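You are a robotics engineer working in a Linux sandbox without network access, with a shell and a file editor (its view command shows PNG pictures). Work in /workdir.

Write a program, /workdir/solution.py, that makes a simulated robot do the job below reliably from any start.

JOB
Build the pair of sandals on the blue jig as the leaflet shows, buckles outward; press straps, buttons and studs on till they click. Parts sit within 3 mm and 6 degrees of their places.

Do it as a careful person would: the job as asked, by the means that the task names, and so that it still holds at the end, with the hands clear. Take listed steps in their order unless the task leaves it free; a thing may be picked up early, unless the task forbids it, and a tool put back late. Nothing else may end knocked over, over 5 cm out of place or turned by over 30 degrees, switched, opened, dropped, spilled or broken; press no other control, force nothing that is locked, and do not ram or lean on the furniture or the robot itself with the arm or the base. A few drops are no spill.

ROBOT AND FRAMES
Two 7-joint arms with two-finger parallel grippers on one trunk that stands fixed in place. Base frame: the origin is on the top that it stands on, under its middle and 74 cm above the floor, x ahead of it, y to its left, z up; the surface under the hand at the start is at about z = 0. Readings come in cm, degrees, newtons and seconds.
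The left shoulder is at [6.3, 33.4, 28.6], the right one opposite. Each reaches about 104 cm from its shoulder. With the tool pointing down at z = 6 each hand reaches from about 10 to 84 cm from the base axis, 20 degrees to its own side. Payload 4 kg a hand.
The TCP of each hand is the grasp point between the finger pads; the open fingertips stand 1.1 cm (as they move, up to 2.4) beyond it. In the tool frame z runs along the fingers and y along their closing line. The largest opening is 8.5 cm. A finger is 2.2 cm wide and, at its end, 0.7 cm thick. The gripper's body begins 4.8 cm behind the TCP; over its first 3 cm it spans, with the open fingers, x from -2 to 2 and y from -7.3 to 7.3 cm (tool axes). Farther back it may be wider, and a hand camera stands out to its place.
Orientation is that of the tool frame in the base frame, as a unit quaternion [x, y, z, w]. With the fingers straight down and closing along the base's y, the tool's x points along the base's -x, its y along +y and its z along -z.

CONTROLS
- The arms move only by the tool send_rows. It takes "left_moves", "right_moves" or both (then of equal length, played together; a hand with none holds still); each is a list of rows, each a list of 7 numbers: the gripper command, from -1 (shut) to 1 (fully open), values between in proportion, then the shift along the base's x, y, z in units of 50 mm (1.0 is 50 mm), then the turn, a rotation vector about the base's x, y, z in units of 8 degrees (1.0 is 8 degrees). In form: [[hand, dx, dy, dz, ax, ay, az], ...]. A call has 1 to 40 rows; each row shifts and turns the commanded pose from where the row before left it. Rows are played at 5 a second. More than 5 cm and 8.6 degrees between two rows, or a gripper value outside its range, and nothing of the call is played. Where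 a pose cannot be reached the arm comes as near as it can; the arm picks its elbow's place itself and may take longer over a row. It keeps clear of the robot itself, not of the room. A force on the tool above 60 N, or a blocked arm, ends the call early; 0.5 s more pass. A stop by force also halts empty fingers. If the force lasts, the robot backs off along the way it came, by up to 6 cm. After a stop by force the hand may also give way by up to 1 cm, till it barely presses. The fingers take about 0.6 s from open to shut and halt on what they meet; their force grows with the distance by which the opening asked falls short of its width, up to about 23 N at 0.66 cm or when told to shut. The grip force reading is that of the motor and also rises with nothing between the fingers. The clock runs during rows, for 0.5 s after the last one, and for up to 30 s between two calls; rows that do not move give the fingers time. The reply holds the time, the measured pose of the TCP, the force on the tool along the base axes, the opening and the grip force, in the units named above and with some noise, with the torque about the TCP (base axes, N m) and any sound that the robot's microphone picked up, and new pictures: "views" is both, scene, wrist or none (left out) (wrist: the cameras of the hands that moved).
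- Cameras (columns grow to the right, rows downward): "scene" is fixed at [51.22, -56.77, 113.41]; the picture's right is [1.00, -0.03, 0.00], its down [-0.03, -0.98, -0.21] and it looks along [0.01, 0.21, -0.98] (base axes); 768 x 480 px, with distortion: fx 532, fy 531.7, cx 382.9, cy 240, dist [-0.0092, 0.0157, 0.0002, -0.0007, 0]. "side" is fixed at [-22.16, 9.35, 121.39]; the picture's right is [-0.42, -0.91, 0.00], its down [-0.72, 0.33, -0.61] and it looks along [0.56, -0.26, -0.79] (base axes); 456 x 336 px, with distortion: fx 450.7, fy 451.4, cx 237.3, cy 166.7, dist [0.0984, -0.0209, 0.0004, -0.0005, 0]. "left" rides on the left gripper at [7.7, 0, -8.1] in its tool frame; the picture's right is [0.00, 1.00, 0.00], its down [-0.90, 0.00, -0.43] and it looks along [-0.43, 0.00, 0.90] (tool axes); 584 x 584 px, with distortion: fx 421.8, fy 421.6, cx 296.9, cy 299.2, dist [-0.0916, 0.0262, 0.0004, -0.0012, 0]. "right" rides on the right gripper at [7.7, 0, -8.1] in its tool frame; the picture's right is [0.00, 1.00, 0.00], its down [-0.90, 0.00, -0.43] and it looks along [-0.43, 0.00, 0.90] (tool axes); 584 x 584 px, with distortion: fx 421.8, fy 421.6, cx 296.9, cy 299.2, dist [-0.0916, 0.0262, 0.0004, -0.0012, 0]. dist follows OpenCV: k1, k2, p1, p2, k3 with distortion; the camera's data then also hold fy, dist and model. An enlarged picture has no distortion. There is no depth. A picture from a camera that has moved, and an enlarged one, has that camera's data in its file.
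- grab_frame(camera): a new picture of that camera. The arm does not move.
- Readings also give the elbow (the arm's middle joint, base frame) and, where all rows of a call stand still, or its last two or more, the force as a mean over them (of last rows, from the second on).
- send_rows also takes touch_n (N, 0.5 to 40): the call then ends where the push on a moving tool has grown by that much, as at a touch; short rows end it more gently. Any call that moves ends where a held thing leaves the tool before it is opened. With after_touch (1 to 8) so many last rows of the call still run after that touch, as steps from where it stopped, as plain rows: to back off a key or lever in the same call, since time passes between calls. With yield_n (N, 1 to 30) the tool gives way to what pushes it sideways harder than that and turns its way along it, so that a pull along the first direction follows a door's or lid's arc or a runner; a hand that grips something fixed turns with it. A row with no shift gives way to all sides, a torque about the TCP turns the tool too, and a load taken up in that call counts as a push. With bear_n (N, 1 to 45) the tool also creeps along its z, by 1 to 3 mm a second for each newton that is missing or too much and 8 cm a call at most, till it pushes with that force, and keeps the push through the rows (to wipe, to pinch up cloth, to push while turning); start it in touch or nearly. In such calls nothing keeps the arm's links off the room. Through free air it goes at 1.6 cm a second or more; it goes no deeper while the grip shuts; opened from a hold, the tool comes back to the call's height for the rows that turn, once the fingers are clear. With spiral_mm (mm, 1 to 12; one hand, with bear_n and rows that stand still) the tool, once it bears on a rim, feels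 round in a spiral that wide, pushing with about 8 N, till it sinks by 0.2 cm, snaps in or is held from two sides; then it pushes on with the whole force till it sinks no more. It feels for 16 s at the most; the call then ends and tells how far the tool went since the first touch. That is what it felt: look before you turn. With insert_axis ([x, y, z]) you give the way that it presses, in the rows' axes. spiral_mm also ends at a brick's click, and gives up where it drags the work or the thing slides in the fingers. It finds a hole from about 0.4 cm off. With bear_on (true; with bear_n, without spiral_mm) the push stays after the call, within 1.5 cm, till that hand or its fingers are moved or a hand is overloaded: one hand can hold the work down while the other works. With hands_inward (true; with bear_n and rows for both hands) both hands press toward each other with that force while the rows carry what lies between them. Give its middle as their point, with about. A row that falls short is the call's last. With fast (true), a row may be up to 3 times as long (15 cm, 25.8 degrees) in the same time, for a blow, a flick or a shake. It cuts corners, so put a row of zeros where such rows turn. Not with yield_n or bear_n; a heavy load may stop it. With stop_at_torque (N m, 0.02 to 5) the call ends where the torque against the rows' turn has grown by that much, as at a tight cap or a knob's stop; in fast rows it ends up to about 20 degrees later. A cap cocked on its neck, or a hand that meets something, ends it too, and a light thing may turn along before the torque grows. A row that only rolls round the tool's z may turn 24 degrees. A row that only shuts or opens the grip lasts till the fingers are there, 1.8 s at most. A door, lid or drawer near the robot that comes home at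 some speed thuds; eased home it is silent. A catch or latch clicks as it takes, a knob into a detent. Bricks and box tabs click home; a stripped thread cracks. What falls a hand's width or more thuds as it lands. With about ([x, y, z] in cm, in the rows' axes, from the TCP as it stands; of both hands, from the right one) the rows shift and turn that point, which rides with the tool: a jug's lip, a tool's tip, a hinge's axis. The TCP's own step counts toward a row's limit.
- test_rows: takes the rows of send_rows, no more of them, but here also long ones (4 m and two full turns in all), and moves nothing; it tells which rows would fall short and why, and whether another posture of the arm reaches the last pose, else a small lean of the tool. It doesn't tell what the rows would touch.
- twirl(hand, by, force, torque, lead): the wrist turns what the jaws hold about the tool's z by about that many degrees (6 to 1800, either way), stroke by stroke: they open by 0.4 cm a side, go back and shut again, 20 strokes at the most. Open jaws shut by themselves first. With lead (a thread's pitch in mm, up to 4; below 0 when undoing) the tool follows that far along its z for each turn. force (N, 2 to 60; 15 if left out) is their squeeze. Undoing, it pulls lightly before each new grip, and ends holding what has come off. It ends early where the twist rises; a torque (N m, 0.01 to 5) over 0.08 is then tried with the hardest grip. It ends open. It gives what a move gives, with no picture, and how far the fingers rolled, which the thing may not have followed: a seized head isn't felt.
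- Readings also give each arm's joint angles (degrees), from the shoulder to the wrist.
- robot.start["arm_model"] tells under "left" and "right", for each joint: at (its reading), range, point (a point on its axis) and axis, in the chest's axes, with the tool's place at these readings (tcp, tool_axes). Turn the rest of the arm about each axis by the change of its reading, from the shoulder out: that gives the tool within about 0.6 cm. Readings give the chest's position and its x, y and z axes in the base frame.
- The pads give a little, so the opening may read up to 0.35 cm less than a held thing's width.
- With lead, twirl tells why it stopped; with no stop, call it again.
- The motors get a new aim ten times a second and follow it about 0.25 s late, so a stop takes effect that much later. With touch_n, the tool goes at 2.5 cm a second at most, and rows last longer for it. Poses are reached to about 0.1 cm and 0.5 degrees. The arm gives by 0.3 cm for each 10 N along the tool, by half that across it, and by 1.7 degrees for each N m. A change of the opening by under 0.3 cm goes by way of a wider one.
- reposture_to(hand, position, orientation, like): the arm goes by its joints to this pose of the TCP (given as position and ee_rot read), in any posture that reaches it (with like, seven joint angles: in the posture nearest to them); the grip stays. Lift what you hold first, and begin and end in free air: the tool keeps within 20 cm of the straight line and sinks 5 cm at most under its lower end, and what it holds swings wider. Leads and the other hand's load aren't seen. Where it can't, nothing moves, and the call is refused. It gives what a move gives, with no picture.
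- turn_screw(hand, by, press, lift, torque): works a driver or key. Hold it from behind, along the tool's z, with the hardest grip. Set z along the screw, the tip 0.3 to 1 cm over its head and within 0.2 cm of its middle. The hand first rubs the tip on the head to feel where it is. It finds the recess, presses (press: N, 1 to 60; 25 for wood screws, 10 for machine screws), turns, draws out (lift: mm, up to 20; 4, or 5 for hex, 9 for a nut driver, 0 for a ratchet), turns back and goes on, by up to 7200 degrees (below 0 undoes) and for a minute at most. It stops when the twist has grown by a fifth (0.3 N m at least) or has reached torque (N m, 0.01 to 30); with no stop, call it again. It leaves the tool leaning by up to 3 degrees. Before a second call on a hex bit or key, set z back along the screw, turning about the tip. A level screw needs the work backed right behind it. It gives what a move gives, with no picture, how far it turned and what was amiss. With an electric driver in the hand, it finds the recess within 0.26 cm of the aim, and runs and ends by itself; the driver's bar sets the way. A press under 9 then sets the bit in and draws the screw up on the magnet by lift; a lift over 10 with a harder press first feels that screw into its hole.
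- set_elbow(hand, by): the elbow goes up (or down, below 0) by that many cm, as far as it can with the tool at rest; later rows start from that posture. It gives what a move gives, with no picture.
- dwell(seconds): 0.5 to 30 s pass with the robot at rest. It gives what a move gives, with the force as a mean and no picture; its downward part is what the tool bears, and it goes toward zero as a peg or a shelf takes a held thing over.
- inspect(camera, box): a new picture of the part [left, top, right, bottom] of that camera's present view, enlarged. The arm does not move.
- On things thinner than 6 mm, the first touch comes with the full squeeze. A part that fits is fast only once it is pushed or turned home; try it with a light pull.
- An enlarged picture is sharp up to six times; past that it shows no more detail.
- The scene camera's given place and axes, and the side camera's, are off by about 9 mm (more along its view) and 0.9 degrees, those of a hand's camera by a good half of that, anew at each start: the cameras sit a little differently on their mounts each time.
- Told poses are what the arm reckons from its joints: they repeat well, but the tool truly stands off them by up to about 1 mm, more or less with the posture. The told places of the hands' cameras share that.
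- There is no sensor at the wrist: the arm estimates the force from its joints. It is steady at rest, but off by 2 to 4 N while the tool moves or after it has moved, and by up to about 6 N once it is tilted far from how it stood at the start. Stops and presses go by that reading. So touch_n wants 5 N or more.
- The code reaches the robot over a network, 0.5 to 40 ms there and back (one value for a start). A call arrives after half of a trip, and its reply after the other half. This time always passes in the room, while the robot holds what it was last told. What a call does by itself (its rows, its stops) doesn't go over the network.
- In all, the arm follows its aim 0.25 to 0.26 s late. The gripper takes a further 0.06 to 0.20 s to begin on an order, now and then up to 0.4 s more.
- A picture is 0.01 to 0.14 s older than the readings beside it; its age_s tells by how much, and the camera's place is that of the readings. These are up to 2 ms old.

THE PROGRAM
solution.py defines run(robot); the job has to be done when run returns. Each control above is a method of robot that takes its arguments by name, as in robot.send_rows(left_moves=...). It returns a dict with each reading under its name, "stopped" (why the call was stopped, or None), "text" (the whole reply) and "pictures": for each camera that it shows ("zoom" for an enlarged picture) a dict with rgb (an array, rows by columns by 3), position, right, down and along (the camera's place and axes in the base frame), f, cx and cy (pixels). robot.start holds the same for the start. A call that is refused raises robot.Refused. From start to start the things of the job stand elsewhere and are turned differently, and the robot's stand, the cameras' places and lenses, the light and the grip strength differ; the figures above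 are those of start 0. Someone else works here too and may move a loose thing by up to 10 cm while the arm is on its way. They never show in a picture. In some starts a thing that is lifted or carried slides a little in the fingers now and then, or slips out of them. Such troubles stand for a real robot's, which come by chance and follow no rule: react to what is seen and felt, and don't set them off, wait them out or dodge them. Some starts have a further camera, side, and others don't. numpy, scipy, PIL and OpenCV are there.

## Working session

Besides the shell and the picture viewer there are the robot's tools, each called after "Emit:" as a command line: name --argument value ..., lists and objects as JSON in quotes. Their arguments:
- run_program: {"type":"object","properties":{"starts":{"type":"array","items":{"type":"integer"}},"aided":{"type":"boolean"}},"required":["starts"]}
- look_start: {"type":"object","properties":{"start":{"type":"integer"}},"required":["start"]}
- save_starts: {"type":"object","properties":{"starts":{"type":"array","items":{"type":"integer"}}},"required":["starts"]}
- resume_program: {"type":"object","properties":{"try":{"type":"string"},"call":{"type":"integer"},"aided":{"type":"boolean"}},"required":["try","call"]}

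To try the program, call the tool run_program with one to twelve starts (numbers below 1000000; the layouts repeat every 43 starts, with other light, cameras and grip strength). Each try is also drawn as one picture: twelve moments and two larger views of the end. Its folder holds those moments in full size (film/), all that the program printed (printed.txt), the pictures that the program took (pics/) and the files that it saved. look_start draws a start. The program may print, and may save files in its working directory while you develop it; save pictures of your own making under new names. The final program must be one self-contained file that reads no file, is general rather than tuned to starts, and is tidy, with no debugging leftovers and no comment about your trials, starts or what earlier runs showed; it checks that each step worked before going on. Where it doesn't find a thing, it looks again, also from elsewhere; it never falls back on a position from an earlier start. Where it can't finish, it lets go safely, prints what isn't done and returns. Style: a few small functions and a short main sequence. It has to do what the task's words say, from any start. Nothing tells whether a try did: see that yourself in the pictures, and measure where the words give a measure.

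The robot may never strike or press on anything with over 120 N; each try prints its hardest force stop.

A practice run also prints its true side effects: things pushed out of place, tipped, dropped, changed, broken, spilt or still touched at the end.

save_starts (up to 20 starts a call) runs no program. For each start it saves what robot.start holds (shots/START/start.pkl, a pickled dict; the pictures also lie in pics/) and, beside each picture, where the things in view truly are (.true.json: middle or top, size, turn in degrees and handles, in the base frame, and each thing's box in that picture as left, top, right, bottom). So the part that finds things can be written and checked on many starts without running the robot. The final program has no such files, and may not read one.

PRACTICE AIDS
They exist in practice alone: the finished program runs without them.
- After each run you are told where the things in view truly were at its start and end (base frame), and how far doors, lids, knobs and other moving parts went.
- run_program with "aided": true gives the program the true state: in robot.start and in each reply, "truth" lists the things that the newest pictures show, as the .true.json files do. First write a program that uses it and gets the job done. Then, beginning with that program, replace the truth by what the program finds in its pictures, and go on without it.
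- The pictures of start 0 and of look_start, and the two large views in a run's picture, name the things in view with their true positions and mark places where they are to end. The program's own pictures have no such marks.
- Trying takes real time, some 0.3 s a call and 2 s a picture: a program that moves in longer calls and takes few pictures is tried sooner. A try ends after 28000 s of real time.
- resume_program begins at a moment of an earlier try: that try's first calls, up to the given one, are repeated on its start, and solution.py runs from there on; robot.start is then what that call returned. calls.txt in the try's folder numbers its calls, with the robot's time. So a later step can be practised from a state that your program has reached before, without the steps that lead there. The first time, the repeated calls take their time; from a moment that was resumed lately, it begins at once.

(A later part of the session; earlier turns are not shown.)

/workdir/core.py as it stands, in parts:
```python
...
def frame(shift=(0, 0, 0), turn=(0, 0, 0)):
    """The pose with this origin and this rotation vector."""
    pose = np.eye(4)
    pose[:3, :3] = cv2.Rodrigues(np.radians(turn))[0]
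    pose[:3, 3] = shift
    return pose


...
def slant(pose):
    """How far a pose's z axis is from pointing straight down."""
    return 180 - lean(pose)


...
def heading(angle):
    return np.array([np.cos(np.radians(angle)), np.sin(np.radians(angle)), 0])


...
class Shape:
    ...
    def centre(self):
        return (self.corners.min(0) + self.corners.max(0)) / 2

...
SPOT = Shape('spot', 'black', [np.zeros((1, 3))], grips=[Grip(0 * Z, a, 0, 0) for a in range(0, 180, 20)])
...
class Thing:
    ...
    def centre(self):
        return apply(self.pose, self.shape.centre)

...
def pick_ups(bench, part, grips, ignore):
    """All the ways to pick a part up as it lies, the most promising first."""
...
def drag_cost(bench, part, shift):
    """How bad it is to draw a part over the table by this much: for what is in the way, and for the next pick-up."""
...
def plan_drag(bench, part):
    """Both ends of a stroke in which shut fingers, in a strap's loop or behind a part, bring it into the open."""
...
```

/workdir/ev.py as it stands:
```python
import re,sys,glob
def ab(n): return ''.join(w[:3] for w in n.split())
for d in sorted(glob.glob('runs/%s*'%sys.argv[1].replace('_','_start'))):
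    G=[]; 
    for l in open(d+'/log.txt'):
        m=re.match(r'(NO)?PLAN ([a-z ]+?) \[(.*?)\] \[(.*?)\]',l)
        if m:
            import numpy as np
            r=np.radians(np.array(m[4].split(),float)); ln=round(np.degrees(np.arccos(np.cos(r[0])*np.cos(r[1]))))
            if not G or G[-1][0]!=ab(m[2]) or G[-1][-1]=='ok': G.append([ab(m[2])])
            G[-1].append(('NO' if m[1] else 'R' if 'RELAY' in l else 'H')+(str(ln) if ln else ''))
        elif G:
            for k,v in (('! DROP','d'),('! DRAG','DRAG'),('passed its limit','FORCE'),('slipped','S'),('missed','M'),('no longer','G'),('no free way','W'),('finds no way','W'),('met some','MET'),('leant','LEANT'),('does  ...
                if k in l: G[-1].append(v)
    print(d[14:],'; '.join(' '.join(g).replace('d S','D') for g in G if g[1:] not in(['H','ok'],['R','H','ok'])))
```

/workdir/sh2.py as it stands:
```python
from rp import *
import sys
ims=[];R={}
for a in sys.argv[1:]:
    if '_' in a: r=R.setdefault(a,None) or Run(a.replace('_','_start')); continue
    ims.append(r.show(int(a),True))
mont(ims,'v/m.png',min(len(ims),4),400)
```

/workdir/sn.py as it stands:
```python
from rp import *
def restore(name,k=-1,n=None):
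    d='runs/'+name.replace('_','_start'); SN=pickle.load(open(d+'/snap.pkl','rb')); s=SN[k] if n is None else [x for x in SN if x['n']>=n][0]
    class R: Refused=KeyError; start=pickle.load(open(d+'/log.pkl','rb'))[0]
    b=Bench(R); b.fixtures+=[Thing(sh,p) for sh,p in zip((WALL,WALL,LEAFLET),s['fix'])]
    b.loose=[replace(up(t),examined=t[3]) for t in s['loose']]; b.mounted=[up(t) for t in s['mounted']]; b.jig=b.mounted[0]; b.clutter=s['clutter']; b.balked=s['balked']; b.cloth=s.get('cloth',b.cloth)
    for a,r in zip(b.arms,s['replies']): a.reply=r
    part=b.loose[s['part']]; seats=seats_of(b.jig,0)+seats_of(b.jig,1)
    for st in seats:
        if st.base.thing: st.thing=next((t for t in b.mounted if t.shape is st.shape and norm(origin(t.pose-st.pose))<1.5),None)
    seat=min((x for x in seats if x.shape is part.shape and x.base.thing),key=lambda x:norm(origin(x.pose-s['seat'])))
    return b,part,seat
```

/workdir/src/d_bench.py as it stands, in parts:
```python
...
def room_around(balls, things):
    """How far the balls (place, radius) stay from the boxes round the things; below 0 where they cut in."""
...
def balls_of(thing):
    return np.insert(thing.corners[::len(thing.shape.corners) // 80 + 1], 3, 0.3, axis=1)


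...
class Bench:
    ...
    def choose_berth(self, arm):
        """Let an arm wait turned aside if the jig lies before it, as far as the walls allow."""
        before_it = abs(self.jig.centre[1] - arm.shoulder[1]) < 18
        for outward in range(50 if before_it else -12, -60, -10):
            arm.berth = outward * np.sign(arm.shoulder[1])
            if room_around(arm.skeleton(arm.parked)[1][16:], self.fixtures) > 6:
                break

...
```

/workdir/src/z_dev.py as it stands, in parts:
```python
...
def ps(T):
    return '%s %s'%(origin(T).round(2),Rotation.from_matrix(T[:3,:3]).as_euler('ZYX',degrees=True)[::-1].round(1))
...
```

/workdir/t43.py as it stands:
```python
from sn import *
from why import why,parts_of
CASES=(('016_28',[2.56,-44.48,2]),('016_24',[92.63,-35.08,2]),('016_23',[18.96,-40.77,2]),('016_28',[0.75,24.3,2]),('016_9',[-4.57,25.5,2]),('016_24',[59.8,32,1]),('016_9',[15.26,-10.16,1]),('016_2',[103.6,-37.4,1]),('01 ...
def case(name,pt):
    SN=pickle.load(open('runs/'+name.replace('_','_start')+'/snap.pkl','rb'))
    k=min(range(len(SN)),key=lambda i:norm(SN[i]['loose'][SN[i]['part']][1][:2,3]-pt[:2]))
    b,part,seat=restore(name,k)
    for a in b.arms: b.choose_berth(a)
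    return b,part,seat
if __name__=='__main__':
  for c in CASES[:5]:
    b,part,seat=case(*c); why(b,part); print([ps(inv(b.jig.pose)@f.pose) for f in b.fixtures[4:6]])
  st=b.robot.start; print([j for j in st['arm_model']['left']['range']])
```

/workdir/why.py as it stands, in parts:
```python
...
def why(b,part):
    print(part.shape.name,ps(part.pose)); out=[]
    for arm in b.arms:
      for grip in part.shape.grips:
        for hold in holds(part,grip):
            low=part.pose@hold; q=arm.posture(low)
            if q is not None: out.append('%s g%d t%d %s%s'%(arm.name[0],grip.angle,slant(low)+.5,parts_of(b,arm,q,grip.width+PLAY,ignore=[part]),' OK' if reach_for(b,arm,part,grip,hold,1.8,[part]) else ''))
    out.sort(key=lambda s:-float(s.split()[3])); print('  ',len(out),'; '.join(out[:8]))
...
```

Emit:
run_program --starts '[107,114,94,87,104,112,131,138,143,149,152,153]' --aided true

```text
start 107: the program ran to its end; ended at 1109 s after 608 calls; force stops 0; side effects: none; picture: runs/034_start107/film.png
truly, at the start (base frame, cm): left sandal sole middle [15.6, -17.6, 1.2], turned -63.0 degrees; left footbed middle [32.0, -3.0, 2.0], turned -81.0 degrees; heel cushion middle [39.6, 11.8, 0.6], turned -4.0 degrees; large flower middle [48.7, -4.8, 2.0], turned -97.0 degrees; small flower middle [49.5, 1.1, 2.0], turned -97.0 degrees; right sandal sole middle [32.1, -52.2, 1.2], turned -85.0 degrees; right footbed middle [27.9, -65.8, 2.0], turned -76.0 degrees; heel cushion middle [34.2, -73.6, 0.6], turned -94.0 degrees; large flower middle [51.8, -63.4, 2.0], turned -91.0 degrees; small flower middle [51.7, -69.4, 2.0], turned -91.0 degrees; left toe strap middle [12.1, -2.8, 3.1], turned 5.0 degrees; left middle strap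 middle [33.9, 9.5, 3.4], turned 51.0 degrees; left heel strap middle [12.9, 10.0, 2.6], turned 151.0 degrees; flower button middle [57.3, -3.5, 0.6], turned -34.0 degrees; strap stud middle [44.5, -12.1, 0.6], turned -149.0 degrees; right toe strap middle [47.7, -50.3, 3.1], turned 178.0 degrees
truly, at the end (base frame, cm): left sandal sole middle [33.7, -26.3, 2.2], turned -90.0 degrees; left footbed middle [33.7, -26.3, 3.0], turned -90.0 degrees; heel cushion middle [27.8, -26.3, 2.7], turned -62.0 degrees; large flower middle [37.8, -26.3, 6.4], turned -90.0 degrees; small flower middle [37.9, -26.3, 6.9], turned -150.0 degrees; right sandal sole middle [33.6, -38.7, 2.2], turned -91.0 degrees; right footbed middle [33.7, -38.7, 3.0], turned -91.0 degrees; heel cushion middle [27.8, -38.6, 2.7], turned -169.0 degrees; large flower middle [37.8, -38.7, 6.4], turned -90.0 degrees; small flower middle [37.8, -38.7, 6.9], turned -91.0 degrees; left toe strap middle [37.8, -26.2, 4.7], turned -90.0 degrees; left middle strap middle [33.0, -26.2, 5.0], turned -90.0 degrees; left heel strap middle [27.4, -26.2, 4.2], turned -90.0 degrees; flower button middle [37.8, -26.3, 7.8], turned -92.0 degrees; strap stud middle [33.0, -26.3, 8.3], turned 144.0 degrees; right toe strap middle [37.8, -38.8, 4.7], turned -91.0 degrees
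Both sandals are built.
END sim 1108 real 1636 cpu 102 pics 171

start 114: the program ran to its end; ended at 1288 s after 677 calls; force stops 0; side effects: none; picture: runs/034_start114/film.png
truly, at the start (base frame, cm): left sandal sole middle [10.9, 12.1, 1.2], turned -1.0 degrees; left footbed middle [25.8, 18.7, 2.0], turned -91.0 degrees; heel cushion middle [51.0, 27.0, 0.6], turned 37.0 degrees; large flower middle [42.0, 23.0, 2.0], turned -90.0 degrees; small flower middle [42.0, 29.0, 2.0], turned -90.0 degrees; right sandal sole middle [4.7, -17.2, 1.2], turned -38.0 degrees; right footbed middle [28.7, -39.4, 2.0], turned -87.0 degrees; heel cushion middle [39.4, -23.0, 0.6], turned -58.0 degrees; large flower middle [48.9, -34.5, 2.0], turned -70.0 degrees; small flower middle [50.9, -40.1, 2.0], turned -70.0 degrees; left toe strap middle [34.2, 35.1, 3.1], turned 92.0 degrees; left middle strap middle [46.8, 7.2, 3.4], turned 171.0 degrees; left heel strap middle [22.7, 29.4, 2.6], turned 146.0 degrees; flower button middle [44.6, 15.4, 0.6], turned -78.0 degrees; strap stud middle [36.8, 8.7, 0.6], turned -115.0 degrees; right toe strap middle [2.7, -44.4, 3.1], turned 88.0 degrees
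truly, at the end (base frame, cm): left sandal sole middle [28.5, -1.2, 2.2], turned -90.0 degrees; left footbed middle [28.6, -1.2, 3.0], turned -90.0 degrees; heel cushion middle [22.6, -1.2, 2.7], turned -54.0 degrees; large flower middle [32.7, -1.1, 6.4], turned -30.0 degrees; small flower middle [32.6, -1.2, 6.9], turned -151.0 degrees; right sandal sole middle [28.6, -13.7, 2.2], turned -90.0 degrees; right footbed middle [28.7, -13.8, 3.0], turned -90.0 degrees; heel cushion middle [22.8, -13.8, 2.7], turned -88.0 degrees; large flower middle [32.8, -13.7, 6.4], turned -30.0 degrees; small flower middle [32.8, -13.7, 6.9], turned -30.0 degrees; left toe strap middle [32.6, -1.1, 4.7], turned -90.0 degrees; left middle strap middle [27.8, -1.0, 5.0], turned -90.0 degrees; left heel strap middle [22.2, -1.1, 4.2], turned -90.0 degrees; flower button middle [32.6, -1.2, 7.8], turned -158.0 degrees; strap stud middle [27.8, -1.2, 8.3], turned -113.0 degrees; right toe strap middle [32.8, -13.8, 4.7], turned -90.0 degrees
Both sandals are built.
END sim 1288 real 1978 cpu 154 pics 183

start 94: the program ran to its end; ended at 1121 s after 628 calls; force stops 0; side effects: none; picture: runs/034_start94/film.png
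truly, at the start (base frame, cm): left sandal sole middle [31.7, -8.5, 1.2], turned -45.0 degrees; left footbed middle [24.6, -0.7, 2.0], turned -48.0 degrees; heel cushion middle [40.0, 6.1, 0.6], turned -24.0 degrees; large flower middle [30.2, 11.3, 2.0], turned -48.0 degrees; small flower middle [26.2, 15.7, 2.0], turned -48.0 degrees; right sandal sole middle [58.8, -36.9, 1.2], turned -45.0 degrees; right footbed middle [65.3, -42.5, 2.0], turned -45.0 degrees; heel cushion middle [69.8, -17.3, 0.6], turned 76.0 degrees; large flower middle [81.3, -29.5, 2.0], turned -53.0 degrees; small flower middle [84.9, -34.3, 2.0], turned -53.0 degrees; left toe strap middle [38.7, 15.3, 3.1], turned 14.0 degrees; left middle strap middle [17.1, -18.2, 3.4], turned 131.0 degrees; left heel strap middle [15.0, 1.7, 2.6], turned -160.0 degrees; flower button middle [45.0, -1.5, 0.6], turned -88.0 degrees; strap stud middle [67.0, -27.3, 0.6], turned 129.0 degrees; right toe strap middle [68.6, -53.6, 3.1], turned 169.0 degrees
truly, at the end (base frame, cm): left sandal sole middle [42.3, -16.2, 2.2], turned -45.0 degrees; left footbed middle [42.3, -16.2, 3.0], turned -45.0 degrees; heel cushion middle [38.1, -20.3, 2.7], turned -68.0 degrees; large flower middle [45.2, -13.2, 6.4], turned -106.0 degrees; small flower middle [45.3, -13.2, 6.9], turned -106.0 degrees; right sandal sole middle [51.1, -24.8, 2.2], turned -45.0 degrees; right footbed middle [51.2, -24.8, 3.0], turned -45.0 degrees; heel cushion middle [46.9, -28.9, 2.7], turned 91.0 degrees; large flower middle [54.0, -21.9, 6.4], turned -45.0 degrees; small flower middle [54.1, -21.9, 6.9], turned -45.0 degrees; left toe strap middle [45.1, -13.2, 4.7], turned -45.0 degrees; left middle strap middle [41.7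, -16.5, 5.0], turned -45.0 degrees; left heel strap middle [37.8, -20.5, 4.2], turned -45.0 degrees; flower button middle [45.2, -13.3, 7.8], turned -129.0 degrees; strap stud middle [41.8, -16.6, 8.3], turned 114.0 degrees; right toe strap middle [54.1, -22.0, 4.7], turned -45.0 degrees
Both sandals are built.
END sim 1121 real 1684 cpu 106 pics 178

start 87: the program ran to its end; ended at 1745 s after 875 calls; force stops 0; side effects: none; picture: runs/034_start87/film.png
truly, at the start (base frame, cm): left sandal sole middle [38.2, -14.0, 1.2], turned -42.0 degrees; left footbed middle [31.1, -4.2, 2.0], turned -66.0 degrees; heel cushion middle [67.4, -12.3, 0.6], turned 165.0 degrees; large flower middle [39.4, 7.7, 2.0], turned -45.0 degrees; small flower middle [35.1, 11.9, 2.0], turned -45.0 degrees; right sandal sole middle [47.1, -50.0, 1.2], turned 50.0 degrees; right footbed middle [77.1, -51.5, 2.0], turned -50.0 degrees; heel cushion middle [68.7, -22.5, 0.6], turned -75.0 degrees; large flower middle [89.0, -40.4, 2.0], turned -7.0 degrees; small flower middle [95.0, -41.1, 2.0], turned -7.0 degrees; left toe strap middle [20.8, -35.6, 3.1], turned -2.0 degrees; left middle strap middle [15.7, -10.7, 3.4], turned 82.0 degrees; left heel strap middle [34.7, -37.8, 2.6], turned 100.0 degrees; flower button middle [55.6, -0.7, 0.6], turned -140.0 degrees; strap stud middle [50.0, 3.1, 0.6], turned -64.0 degrees; right toe strap middle [76.8, -26.3, 3.1], turned 96.0 degrees
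truly, at the end (base frame, cm): left sandal sole middle [49.4, -23.2, 2.2], turned -45.0 degrees; left footbed middle [49.5, -23.2, 3.0], turned -45.0 degrees; heel cushion middle [45.3, -27.4, 2.7], turned 122.0 degrees; large flower middle [52.3, -20.3, 6.4], turned -105.0 degrees; small flower middle [52.4, -20.3, 6.9], turned -105.0 degrees; right sandal sole middle [58.1, -32.0, 2.2], turned -45.0 degrees; right footbed middle [58.1, -32.0, 3.0], turned -45.0 degrees; heel cushion middle [54.0, -36.1, 2.7], turned -90.0 degrees; large flower middle [61.0, -29.1, 6.4], turned -45.0 degrees; small flower middle [61.0, -29.1, 6.9], turned 75.0 degrees; left toe strap middle [52.2, -20.2, 4.7], turned -45.0 degrees; left middle strap middle [48.8, -23.6, 5.0], turned -45.0 degrees; left heel strap middle [44.9, -27.6, 4.2], turned -45.0 degrees; flower button middle [52.3, -20.3, 7.8], turned 171.0 degrees; strap stud middle [48.9, -23.7, 8.3], turned -115.0 degrees; right toe strap middle [61.1, -29.2, 4.7], turned -45.0 degrees
Setback: the green stud is no longer where it was.
Both sandals are built.
END sim 1745 real 2551 cpu 318 pics 241

start 104: the program ran to its end; ended at 1994 s after 1023 calls; force stops 0; side effects: none; picture: runs/034_start104/film.png
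truly, at the start (base frame, cm): left sandal sole middle [33.3, 17.1, 1.2], turned -90.0 degrees; left footbed middle [34.6, 26.9, 2.0], turned -79.0 degrees; heel cushion middle [54.8, -3.3, 0.6], turned -55.0 degrees; large flower middle [55.7, 24.0, 2.0], turned -61.0 degrees; small flower middle [52.7, 29.3, 2.0], turned -61.0 degrees; right sandal sole middle [31.0, -21.8, 1.2], turned -92.0 degrees; right footbed middle [32.1, -31.4, 2.0], turned -96.0 degrees; heel cushion middle [31.6, -38.6, 0.6], turned -54.0 degrees; large flower middle [47.7, -24.2, 2.0], turned -96.0 degrees; small flower middle [47.1, -30.1, 2.0], turned -96.0 degrees; left toe strap middle [37.9, 36.9, 3.1], turned 92.0 degrees; left middle strap middle [18.1, 15.7, 3.4], turned -43.0 degrees; left heel strap middle [16.0, 43.2, 2.6], turned 25.0 degrees; flower button middle [49.6, -6.0, 0.6], turned 172.0 degrees; strap stud middle [52.4, -15.2, 0.6], turned 148.0 degrees; right toe strap middle [14.4, -10.8, 3.1], turned -115.0 degrees
truly, at the end (base frame, cm): left sandal sole middle [33.6, 3.7, 2.2], turned -89.0 degrees; left footbed middle [33.6, 3.7, 3.0], turned -89.0 degrees; heel cushion middle [27.8, -8.7, 2.7], turned -86.0 degrees; large flower middle [37.8, 3.8, 6.4], turned -29.0 degrees; small flower middle [37.7, 3.8, 6.9], turned -150.0 degrees; right sandal sole middle [33.6, -8.7, 2.2], turned -90.0 degrees; right footbed middle [33.6, -8.7, 3.0], turned -90.0 degrees; heel cushion middle [27.7, 3.6, 2.7], turned 14.0 degrees; large flower middle [37.8, -8.7, 6.4], turned -30.0 degrees; small flower middle [37.8, -8.7, 6.9], turned 31.0 degrees; left toe strap middle [37.7, 3.9, 4.7], turned -89.0 degrees; left middle strap middle [32.9, 3.9, 5.0], turned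 -89.0 degrees; left heel strap middle [27.3, 3.7, 4.2], turned -89.0 degrees; flower button middle [37.7, 3.8, 7.8], turned -99.0 degrees; strap stud middle [32.9, 3.7, 8.3], turned -77.0 degrees; right toe strap middle [37.8, -8.8, 4.7], turned -90.0 degrees
Setback: the fingers missed the small flower.
Setback: the fingers missed the small flower.
Setback: neither hand can get at the small flower.
Both sandals are built.
END sim 1994 real 2771 cpu 311 pics 272

start 112: the program ran to its end; ended at 1853 s after 888 calls; force stops 0; side effects: none; picture: runs/034_start112/film.png
truly, at the start (base frame, cm): left sandal sole middle [46.0, 15.1, 1.2], turned 94.0 degrees; left footbed middle [32.6, 25.3, 2.0], turned -90.0 degrees; heel cushion middle [32.3, 44.7, 0.6], turned -163.0 degrees; large flower middle [50.2, 25.1, 2.0], turned -110.0 degrees; small flower middle [52.2, 30.8, 2.0], turned -110.0 degrees; right sandal sole middle [32.8, -18.9, 1.2], turned 90.0 degrees; right footbed middle [22.8, -33.9, 2.0], turned -117.0 degrees; heel cushion middle [55.1, -41.4, 0.6], turned 4.0 degrees; large flower middle [42.9, -34.5, 2.0], turned -95.0 degrees; small flower middle [42.4, -40.5, 2.0], turned -95.0 degrees; left toe strap middle [17.3, 37.1, 3.1], turned -112.0 degrees; left middle strap middle [26.7, 40.5, 3.4], turned -53.0 degrees; left heel strap middle [9.4, 9.5, 2.6], turned 29.0 degrees; flower button middle [14.1, -2.7, 0.6], turned 180.0 degrees; strap stud middle [44.0, 31.1, 0.6], turned 17.0 degrees; right toe strap middle [64.6, -32.5, 3.1], turned -66.0 degrees
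truly, at the end (base frame, cm): left sandal sole middle [33.7, 3.8, 2.2], turned -90.0 degrees; left footbed middle [33.7, 3.8, 3.0], turned -90.0 degrees; heel cushion middle [27.8, 3.9, 2.7], turned 133.0 degrees; large flower middle [37.9, 3.7, 6.4], turned -151.0 degrees; small flower middle [37.8, 3.8, 6.9], turned -150.0 degrees; right sandal sole middle [33.5, -8.6, 2.2], turned -90.0 degrees; right footbed middle [33.5, -8.6, 3.0], turned -90.0 degrees; heel cushion middle [78.9, -39.6, 1.0], turned 178.0 degrees; large flower middle [37.5, -8.6, 6.4], turned -90.0 degrees; small flower middle [37.6, -8.6, 6.9], turned -30.0 degrees; left toe strap middle [37.8, 3.9, 4.7], turned -90.0 degrees; left middle strap middle [33.0, 3.9, 5.0], turned -91.0 degrees; left heel strap middle [27.4, 3.9, 4.2], turned -90.0 degrees; flower button middle [37.8, 3.7, 7.8], turned -152.0 degrees; strap stud middle [33.0, 3.8, 8.3], turned -48.0 degrees; right toe strap middle [37.6, -8.7, 4.7], turned -90.0 degrees
Setback: neither hand can get at the heel cushion.
Setback: neither hand can get at the heel cushion.
Not done (dev): ['heel cushion'] 
Both sandals are built.
END sim 1853 real 2661 cpu 369 pics 247

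start 131: the program ran to its end; ended at 1730 s after 882 calls; force stops 0; side effects: none; picture: runs/034_start131/film.png
truly, at the start (base frame, cm): left sandal sole middle [26.9, -31.4, 1.2], turned -165.0 degrees; left footbed middle [30.9, -7.1, 2.0], turned -58.0 degrees; heel cushion middle [30.2, 3.4, 0.6], turned -53.0 degrees; large flower middle [37.0, 6.3, 2.0], turned -51.0 degrees; small flower middle [33.2, 11.0, 2.0], turned -51.0 degrees; right sandal sole middle [65.6, -42.9, 1.2], turned -47.0 degrees; right footbed middle [73.4, -49.6, 2.0], turned -47.0 degrees; heel cushion middle [49.4, -45.5, 0.6], turned -36.0 degrees; large flower middle [85.9, -43.8, 2.0], turned -23.0 degrees; small flower middle [91.4, -46.2, 2.0], turned -23.0 degrees; left toe strap middle [51.0, 4.0, 3.1], turned -127.0 degrees; left middle strap middle [45.4, -8.0, 3.4], turned 42.0 degrees; left heel strap middle [38.6, -16.7, 2.6], turned -179.0 degrees; strap stud middle [57.0, -0.9, 0.6], turned -161.0 degrees; right toe strap middle [95.5, -37.0, 3.1], turned 145.0 degrees; right middle strap middle [60.1, -64.3, 3.4], turned -172.0 degrees
truly, at the end (base frame, cm): left sandal sole middle [49.2, -23.1, 2.2], turned -44.0 degrees; left footbed middle [49.3, -23.1, 3.0], turned -44.0 degrees; heel cushion middle [45.2, -27.3, 2.7], turned -102.0 degrees; large flower middle [52.2, -20.2, 6.4], turned -45.0 degrees; small flower middle [52.2, -20.2, 6.9], turned -164.0 degrees; right sandal sole middle [58.2, -31.9, 2.2], turned -45.0 degrees; right footbed middle [58.2, -31.9, 3.0], turned -45.0 degrees; heel cushion middle [54.1, -36.0, 2.7], turned 27.0 degrees; large flower middle [61.1, -29.0, 6.4], turned 15.0 degrees; small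 flower middle [61.1, -28.9, 6.9], turned 15.0 degrees; left toe strap middle [52.0, -20.1, 4.7], turned -44.0 degrees; left middle strap middle [48.7, -23.5, 5.0], turned -44.0 degrees; left heel strap middle [44.8, -27.6, 4.2], turned -44.0 degrees; flower button middle [52.1, -20.2, 7.8], turned 9.0 degrees; strap stud middle [48.7, -23.6, 8.3], turned -149.0 degrees; right toe strap middle [61.2, -29.1, 4.7], turned -45.0 degrees
Setback: the heel cushion is no longer where it was.
Both sandals are built.
END sim 1730 real 2494 cpu 284 pics 256

start 138: the program ran to its end; ended at 1184 s after 628 calls; force stops 0; side effects: none; picture: runs/034_start138/film.png
truly, at the start (base frame, cm): left sandal sole middle [7.9, -19.8, 1.2], turned -85.0 degrees; left footbed middle [21.2, -7.5, 2.0], turned -89.0 degrees; heel cushion middle [19.9, 1.3, 0.6], turned -102.0 degrees; large flower middle [39.7, -13.0, 2.0], turned -101.0 degrees; small flower middle [40.8, -7.1, 2.0], turned -101.0 degrees; right sandal sole middle [22.1, -56.5, 1.2], turned -89.0 degrees; right footbed middle [21.9, -66.1, 2.0], turned -87.0 degrees; heel cushion middle [26.5, -22.0, 0.6], turned -111.0 degrees; large flower middle [34.4, -66.6, 2.0], turned -87.0 degrees; small flower middle [34.7, -72.6, 2.0], turned -87.0 degrees; left toe strap middle [48.6, 7.3, 3.1], turned 30.0 degrees; left middle strap middle [7.3, -5.2, 3.4], turned 177.0 degrees; left heel strap middle [10.7, 4.1, 2.6], turned -86.0 degrees; flower button middle [41.1, -37.8, 0.6], turned 76.0 degrees; strap stud middle [34.4, -7.4, 0.6], turned 93.0 degrees; right toe strap middle [9.1, -66.5, 3.1], turned 56.0 degrees
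truly, at the end (base frame, cm): left sandal sole middle [23.7, -31.2, 2.2], turned -90.0 degrees; left footbed middle [23.8, -31.2, 3.0], turned -90.0 degrees; heel cushion middle [17.9, -31.2, 2.7], turned -70.0 degrees; large flower middle [27.9, -31.2, 6.4], turned -149.0 degrees; small flower middle [27.9, -31.2, 6.9], turned -89.0 degrees; right sandal sole middle [23.6, -43.6, 2.2], turned -91.0 degrees; right footbed middle [23.7, -43.6, 3.0], turned -90.0 degrees; heel cushion middle [17.8, -43.6, 2.7], turned -145.0 degrees; large flower middle [27.8, -43.7, 6.4], turned -91.0 degrees; small flower middle [27.8, -43.7, 6.9], turned -91.0 degrees; left toe strap middle [27.8, -31.1, 4.7], turned -90.0 degrees; left middle strap middle [23.0, -31.0, 5.0], turned -90.0 degrees; left heel strap middle [17.4, -31.1, 4.2], turned -90.0 degrees; flower button middle [27.8, -31.2, 7.8], turned 13.0 degrees; strap stud middle [23.0, -31.1, 8.3], turned 30.0 degrees; right toe strap middle [27.8, -43.8, 4.7], turned -91.0 degrees
Both sandals are built.
END sim 1184 real 1722 cpu 151 pics 173

start 143: the program ran to its end; ended at 1367 s after 727 calls; force stops 0; side effects: none; picture: runs/034_start143/film.png
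truly, at the start (base frame, cm): left sandal sole middle [26.9, 16.9, 1.2], turned 87.0 degrees; left footbed middle [33.7, 26.6, 2.0], turned -88.0 degrees; heel cushion middle [17.2, 2.3, 0.6], turned -27.0 degrees; large flower middle [37.4, 34.4, 2.0], turned -110.0 degrees; small flower middle [39.4, 40.1, 2.0], turned -110.0 degrees; right sandal sole middle [33.0, -21.3, 1.2], turned -94.0 degrees; right footbed middle [34.3, -31.1, 2.0], turned -92.0 degrees; heel cushion middle [31.2, -40.1, 0.6], turned 13.0 degrees; large flower middle [46.8, -34.9, 2.0], turned -92.0 degrees; small flower middle [46.6, -40.9, 2.0], turned -92.0 degrees; left toe strap middle [49.2, 25.2, 3.1], turned -179.0 degrees; left middle strap middle [49.4, 15.9, 3.4], turned -27.0 degrees; left heel strap middle [29.0, 38.9, 2.6], turned -7.0 degrees; flower button middle [4.2, 15.7, 0.6], turned 73.0 degrees; strap stud middle [52.3, -7.8, 0.6], turned -62.0 degrees; right toe strap middle [10.8, -41.0, 3.1], turned -170.0 degrees
truly, at the end (base frame, cm): left sandal sole middle [33.6, 3.7, 2.2], turned -90.0 degrees; left footbed middle [33.6, 3.7, 3.0], turned -90.0 degrees; heel cushion middle [27.7, 3.7, 2.7], turned -23.0 degrees; large flower middle [37.7, 3.6, 6.4], turned -150.0 degrees; small flower middle [37.8, 3.6, 6.9], turned 149.0 degrees; right sandal sole middle [33.6, -8.8, 2.2], turned -90.0 degrees; right footbed middle [33.6, -8.7, 3.0], turned -90.0 degrees; heel cushion middle [27.8, -8.7, 2.7], turned 40.0 degrees; large flower middle [37.8, -8.8, 6.4], turned 30.0 degrees; small flower middle [37.8, -8.7, 6.9], turned -30.0 degrees; left toe strap middle [37.7, 3.8, 4.7], turned -90.0 degrees; left middle strap middle [32.9, 3.8, 5.0], turned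 -90.0 degrees; left heel strap middle [27.3, 3.8, 4.2], turned -90.0 degrees; flower button middle [37.7, 3.7, 7.8], turned 104.0 degrees; strap stud middle [32.9, 3.7, 8.3], turned 2.0 degrees; right toe strap middle [37.8, -8.9, 4.7], turned -90.0 degrees
Setback: neither hand can get at the large flower.
Both sandals are built.
END sim 1367 real 1987 cpu 170 pics 195

start 149: the program ran to its end; ended at 1240 s after 674 calls; force stops 0; side effects: none; picture: runs/034_start149/film.png
truly, at the start (base frame, cm): left sandal sole middle [18.5, 13.7, 1.2], turned -61.0 degrees; left footbed middle [21.3, 26.7, 2.0], turned -95.0 degrees; heel cushion middle [54.7, -5.4, 0.6], turned 5.0 degrees; large flower middle [38.2, 28.7, 2.0], turned -122.0 degrees; small flower middle [41.4, 33.7, 2.0], turned -122.0 degrees; right sandal sole middle [11.6, -6.5, 1.2], turned -171.0 degrees; right footbed middle [29.8, -33.9, 2.0], turned -83.0 degrees; heel cushion middle [29.8, -43.1, 0.6], turned -171.0 degrees; large flower middle [43.8, -35.2, 2.0], turned -63.0 degrees; small flower middle [46.5, -40.5, 2.0], turned -63.0 degrees; left toe strap middle [44.7, 19.7, 3.1], turned 150.0 degrees; left middle strap middle [57.0, 39.8, 3.4], turned 49.0 degrees; left heel strap middle [17.9, 35.8, 2.6], turned -147.0 degrees; flower button middle [51.7, 27.3, 0.6], turned -139.0 degrees; strap stud middle [48.2, -1.9, 0.6], turned 154.0 degrees; right toe strap middle [48.3, -20.7, 3.1], turned -91.0 degrees
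truly, at the end (base frame, cm): left sandal sole middle [33.6, 3.7, 2.2], turned -90.0 degrees; left footbed middle [33.7, 3.7, 3.0], turned -90.0 degrees; heel cushion middle [27.7, -8.8, 2.7], turned -17.0 degrees; large flower middle [37.8, 3.6, 6.4], turned -151.0 degrees; small flower middle [37.8, 3.7, 6.9], turned -150.0 degrees; right sandal sole middle [33.5, -8.7, 2.2], turned -90.0 degrees; right footbed middle [33.5, -8.7, 3.0], turned -90.0 degrees; heel cushion middle [27.8, 3.7, 2.7], turned 158.0 degrees; large flower middle [37.7, -8.7, 6.4], turned 30.0 degrees; small flower middle [37.6, -8.7, 6.9], turned -30.0 degrees; left toe strap middle [37.8, 3.8, 4.7], turned -90.0 degrees; left middle strap middle [33.0, 3.9, 5.0], turned -90.0 degrees; left heel strap middle [27.3, 3.8, 4.2], turned -90.0 degrees; flower button middle [37.8, 3.7, 7.8], turned 133.0 degrees; strap stud middle [33.0, 3.7, 8.3], turned 154.0 degrees; right toe strap middle [37.7, -8.9, 4.7], turned -90.0 degrees
Both sandals are built.
END sim 1240 real 1869 cpu 125 pics 179

start 152: the program ran to its end; ended at 1192 s after 647 calls; force stops 0; side effects: none; picture: runs/034_start152/film.png
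truly, at the start (base frame, cm): left sandal sole middle [26.1, -13.3, 1.2], turned -88.0 degrees; left footbed middle [24.1, -2.4, 2.0], turned -76.0 degrees; heel cushion middle [18.4, 8.6, 0.6], turned 66.0 degrees; large flower middle [45.1, -5.0, 2.0], turned -82.0 degrees; small flower middle [44.3, 0.9, 2.0], turned -82.0 degrees; right sandal sole middle [29.4, -52.3, 1.2], turned -85.0 degrees; right footbed middle [26.3, -63.6, 2.0], turned -78.0 degrees; heel cushion middle [46.1, -41.8, 0.6], turned -57.0 degrees; large flower middle [43.0, -61.9, 2.0], turned -80.0 degrees; small flower middle [44.1, -67.8, 2.0], turned -80.0 degrees; left toe strap middle [40.2, -14.6, 3.1], turned 98.0 degrees; left middle strap middle [46.8, 11.7, 3.4], turned 60.0 degrees; left heel strap middle [11.4, -20.5, 2.6], turned -9.0 degrees; flower button middle [43.3, -22.7, 0.6], turned -68.0 degrees; strap stud middle [46.3, -30.6, 0.6], turned 117.0 degrees; right toe strap middle [51.8, -58.3, 3.1], turned -43.0 degrees
truly, at the end (base frame, cm): left sandal sole middle [28.6, -26.4, 2.2], turned -90.0 degrees; left footbed middle [28.6, -26.3, 3.0], turned -90.0 degrees; heel cushion middle [22.7, -26.4, 2.7], turned 67.0 degrees; large flower middle [32.7, -26.4, 6.4], turned -150.0 degrees; small flower middle [32.8, -26.4, 6.9], turned -90.0 degrees; right sandal sole middle [28.6, -38.8, 2.2], turned -90.0 degrees; right footbed middle [28.7, -38.7, 3.0], turned -90.0 degrees; heel cushion middle [22.8, -38.8, 2.7], turned -26.0 degrees; large flower middle [32.8, -38.8, 6.4], turned -90.0 degrees; small flower middle [32.8, -38.7, 6.9], turned -90.0 degrees; left toe strap middle [32.7, -26.2, 4.7], turned -90.0 degrees; left middle strap middle [27.9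, -26.2, 5.0], turned -90.0 degrees; left heel strap middle [22.2, -26.3, 4.2], turned -90.0 degrees; flower button middle [32.7, -26.4, 7.8], turned -52.0 degrees; strap stud middle [27.9, -26.3, 8.3], turned 117.0 degrees; right toe strap middle [32.8, -38.9, 4.7], turned -90.0 degrees
Both sandals are built.
END sim 1192 real 1759 cpu 151 pics 177

start 153: the program ran to its end; ended at 1128 s after 638 calls; force stops 0; side effects: none; picture: runs/034_start153/film.png
truly, at the start (base frame, cm): left sandal sole middle [29.1, -12.4, 1.2], turned 126.0 degrees; left footbed middle [24.6, -1.9, 2.0], turned -45.0 degrees; heel cushion middle [25.7, 13.8, 0.6], turned 168.0 degrees; large flower middle [37.1, 5.2, 2.0], turned -60.0 degrees; small flower middle [34.1, 10.4, 2.0], turned -60.0 degrees; right sandal sole middle [58.5, -35.9, 1.2], turned -47.0 degrees; right footbed middle [67.4, -43.1, 2.0], turned -27.0 degrees; heel cushion middle [55.3, -49.7, 0.6], turned 173.0 degrees; large flower middle [78.4, -33.1, 2.0], turned -47.0 degrees; small flower middle [82.5, -37.5, 2.0], turned -47.0 degrees; left toe strap middle [44.1, -3.3, 3.1], turned 173.0 degrees; left middle strap middle [49.4, 25.4, 3.4], turned 7.0 degrees; left heel strap middle [7.8, -7.9, 2.6], turned 168.0 degrees; flower button middle [42.9, 10.5, 0.6], turned 168.0 degrees; strap stud middle [15.5, 3.3, 0.6], turned -83.0 degrees; right toe strap middle [92.7, -35.1, 3.1], turned 19.0 degrees
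truly, at the end (base frame, cm): left sandal sole middle [42.4, -16.1, 2.2], turned -45.0 degrees; left footbed middle [42.4, -16.1, 3.0], turned -45.0 degrees; heel cushion middle [38.3, -20.2, 2.7], turned 123.0 degrees; large flower middle [45.4, -13.2, 6.4], turned -105.0 degrees; small flower middle [45.4, -13.2, 6.9], turned -105.0 degrees; right sandal sole middle [51.1, -24.8, 2.2], turned -45.0 degrees; right footbed middle [51.2, -24.8, 3.0], turned -45.0 degrees; heel cushion middle [47.0, -29.0, 2.7], turned -169.0 degrees; large flower middle [54.1, -21.9, 6.4], turned -165.0 degrees; small flower middle [54.1, -21.9, 6.9], turned 15.0 degrees; left toe strap middle [45.2, -13.1, 4.7], turned -45.0 degrees; left middle strap middle [41.8, -16.4, 5.0], turned -46.0 degrees; left heel strap middle [37.8, -20.5, 4.2], turned -45.0 degrees; flower button middle [45.3, -13.2, 7.8], turned 127.0 degrees; strap stud middle [41.9, -16.5, 8.3], turned -133.0 degrees; right toe strap middle [54.2, -22.0, 4.7], turned -45.0 degrees
Both sandals are built.
END sim 1128 real 1667 cpu 104 pics 178
```

```bash
cd /workdir; cp -r src src_034; python3 ev.py 034; grep -h CAL runs/034*/log.txt | awk '$3>1.4' | cut -c1-60; grep -nE 'NOPLAN|PLAN|Setback|DRAG|Not done|INS|see ' runs/034_start112/log.txt | grep -i -E 'cushion|drag' | cut -c1-190 | head -50
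```

```text
104 leffoo H m m m ok; lefheestr H W H W R H ok; righeestr R G R H ok; smaflo H S R180 M R180 M R180 M DRAG R180 NO180 R180 H S R53 H ok; yelstu H S R180 S; yelstu R180 R91 H ok
107 leftoestr R H m m m ok
112 heecus H S H S H ok; heecus NO92 NO91 NO90 NO92 NO92 NO92 NO90 FAIL; leffoo H m m m m ok
114 rigtoestr R R91 H ok
131 heecus H G H S R46 H ok; leffoo H S H ok; rigmidstr H S R91 R90 S R89 R90 H ok
138 
143 rigfoo H m ok; larflo H S R180 R90 S NO93 H ok
149 rigtoestr H S R90 H ok; grestu H m m ok PA PA
152 heecus H S H ok
153 
87 grestu H S R180 R180 R180 G R180 R180 R180 S R90 R91 R92 H ok
94 
CAL left 18.93 [28.13 -7.23  0.  ] [ -0.    0.  -92.9] [-0.5
CAL left 1.82 [33.23 -2.45  0.  ] [  0.   -0.  -89.6] [0.22 
CAL left 1.70 [ 53.5 -27.9   0. ] [  0.   -0.  -45.3] [ 0.2 
CAL right 2.46 [ 46.44 -20.65   0.  ] [  0.    0.  -44.4] [-
146:  see #129 #126 heel cushion (0.96) -> heel cushion [ 55.13 -41.31  -0.  ] [0.  0.  5.5] 0.98 cpu 0.3
147:PLAN heel cushion [ 55.13 -41.31  -0.  ] [0.  0.  5.5] 0.98 right tilt 10 cost 79 62 home cpu 1.2
160:Setback: the heel cushion slipped out of the fingers.
166:  see #144 #147 heel cushion (1.00) -> heel cushion [ 50.08 -24.42   0.  ] [ 0.  -0.  13.1] 0.00 cpu 0.7
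173:  see #153 #156 heel cushion (1.00) -> heel cushion [ 53.02 -31.46  -0.  ] [-0.   0.  -1.8] 1.00 cpu 0.5
178:PLAN heel cushion [ 53.02 -31.46  -0.  ] [-0.   0.  -1.8] 1.0 right tilt 0 cost 6 9 home cpu 0.2
193:Setback: the heel cushion slipped out of the fingers.
198:  see #176 #179 heel cushion (1.00) -> heel cushion [ 34.24 -10.46   0.01] [-0.  -0.  -0.9] 0.00 cpu 0.5
205:  see #185 #188 yellow button (0.30) -> heel cushion [ 26.98 -32.69  -0.  ] [ 0.  -0.   0.8] 0.02 cpu 0.7
276:  see #272 #269 heel cushion (0.83) -> yellow button [ 80.13 -39.48   0.  ] [-0.   0.  -5.6] 0.56 cpu 10.0
304:  see #305 #300 yellow stud (0.30) -> heel cushion [32.29 44.75 -0.  ] [-0.   0.  -7.4] 0.76 cpu 7.9
306:  see #300 #305 heel cushion (0.76) -> heel cushion [32.29 44.72 -0.  ] [-0.  0. -6.] 0.76 cpu 4.9
309:  see #300 #310 heel cushion (0.76) -> heel cushion [32.3 44.7  0. ] [-0.   0.  -0.8] 1.00 cpu 0.4
314:PLAN heel cushion [32.3 44.7  0. ] [-0.   0.  -0.8] 1.0 left tilt 0 cost 353 15 home cpu 3.5
336:  INS heel cushion OK #331 [-0.01 -0.07] -0.00/2
350:  see #349 #351 yellow button (0.90) -> heel cushion [26.68 24.14  0.44] [98.4  3.2 -2.9] 0.57 cpu 4.6
353:  see #353 #355 heel cushion (0.57) -> heel cushion [26.73 22.79  0.3 ] [  66.3  -18.  -174.4] 0.53 cpu 5.1
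355:  see #355 #353 heel cushion (0.53) -> heel cushion [26.59 22.88  0.1 ] [  64.6  -19.3 -173. ] 0.61 cpu 4.6
366:  see #373 #375 heel cushion (0.73) -> heel cushion [ 78.95 -40.11   1.07] [ 92.3   1.9 178.9] 1.00 cpu 9.6
367:NOPLAN heel cushion [ 78.95 -40.11   1.07] [ 92.3   1.9 178.9]
368:Setback: neither hand can get at the heel cushion.
376:  see #377 #384 heel cushion (1.00) -> heel cushion [ 79.   -40.17   1.01] [  90.9    4.3 -180. ] 1.00 cpu 9.7
377:NOPLAN heel cushion [ 79.   -40.17   1.01] [  90.9    4.3 -180. ]
378:Setback: neither hand can get at the heel cushion.
381:  see #386 #388 heel cushion (1.00) -> heel cushion [ 79.02 -40.17   1.05] [  89.7  -21.3 -178.6] 1.00 cpu 10.4
382:NOPLAN heel cushion [ 79.02 -40.17   1.05] [  89.7  -21.3 -178.6]
383:Setback: neither hand can get at the heel cushion.
388:  see #390 #394 heel cushion (1.00) -> heel cushion [ 78.94 -40.19   1.07] [ 91.7 -12.5 178.8] 1.00 cpu 8.6
389:NOPLAN heel cushion [ 78.94 -40.19   1.07] [ 91.7 -12.5 178.8]
390:Setback: neither hand can get at the heel cushion.
393:  see #396 #398 heel cushion (1.00) -> heel cushion [ 79.07 -40.22   0.97] [ 91.9 -13.7 178.5] 1.00 cpu 8.5
394:NOPLAN heel cushion [ 79.07 -40.22   0.97] [ 91.9 -13.7 178.5]
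395:Setback: neither hand can get at the heel cushion.
402:  see #406 #400 heel cushion (1.00) -> heel cushion [ 78.99 -40.19   1.03] [ 91.8 -12.6 178.7] 1.00 cpu 9.0
403:NOPLAN heel cushion [ 78.99 -40.19   1.03] [ 91.8 -12.6 178.7]
404:Setback: neither hand can get at the heel cushion.
407:  see #408 #410 heel cushion (1.00) -> heel cushion [ 79.   -40.17   1.04] [  89.3  -44.7 -178.4] 1.00 cpu 9.6
408:NOPLAN heel cushion [ 79.   -40.17   1.04] [  89.3  -44.7 -178.4]
409:Not done (dev): ['heel cushion'] 
```

```bash
cd /workdir && python3 sh2.py 034_112 373 375 386 394; cat > t113.py <<'E'
from t43 import *
b,part,seat=restore('034_112',n=394)
for a in b.arms: b.choose_berth(a)
print([ps(f.pose) for f in b.fixtures[4:]],[a.berth for a in b.arms],[round(room_around(balls_of(part),[f]),2) for f in b.fixtures[4:]])
why(b,part)
for b.tightest in -.35,-.95:
  print(S.plan_drag(b,part) is not None)
  for a in range(0,360,30):
    way=heading(a); back=((part.centre - part.corners) @ way).max() + 2; foot=np.r_[part.centre[:2],.35]
    first=Thing(SPOT,frame(foot-back*way)); P=list(pick_ups(b,first,SPOT.grips,[part]))
    print(a,round(drag_cost(b,part,7*way)),len(P),sorted({round(slant(p.low)) for p in P}))
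E
python3 t113.py
```

```text
['[78.89 -2.22  0.  ] [ -0.   -0.  -89.7]', '[ 33.51 -48.04   0.  ] [   0.    -0.  -179.7]', '[57.9  -4.32  0.2 ] [ 62.   -0.  -91.7]'] [np.float64(-12.0), np.float64(12.0)] [np.float64(-1.28), np.float64(7.29), np.float64(12.82)]
heel cushion [ 78.94 -40.19   1.07] [ 91.7 -12.5 178.8]
   180 r g120 t47 -2.1 h-wall; r g120 t47 -2.1 h-wall; r g120 t47 -2.1 h-wall; r g120 t48 -2.1 h-wall; r g120 t47 -2.1 h-wall; r g120 t47 -2.1 h-wall; r g120 t47 -2.1 h-wall; r g120 t48 -2.1 h-wall
False
0 10622 0 []
30 10348 2 [37, 43]
60 9994 0 []
90 9649 0 []
120 9416 0 []
150 4375 0 []
180 4558 0 []
210 4855 0 []
240 10217 0 []
270 10531 0 []
300 10724 0 []
330 10757 2 [30, 37]
False
0 10622 5 [30, 37, 43]
30 10348 5 [37, 43, 50]
60 9994 3 [50, 58]
90 9649 0 []
120 9416 0 []
150 4375 0 []
180 4558 0 []
210 4855 0 []
240 10217 0 []
270 10531 0 []
300 10724 4 [30, 37, 43, 50]
330 10757 7 [20, 30, 37, 43]
```

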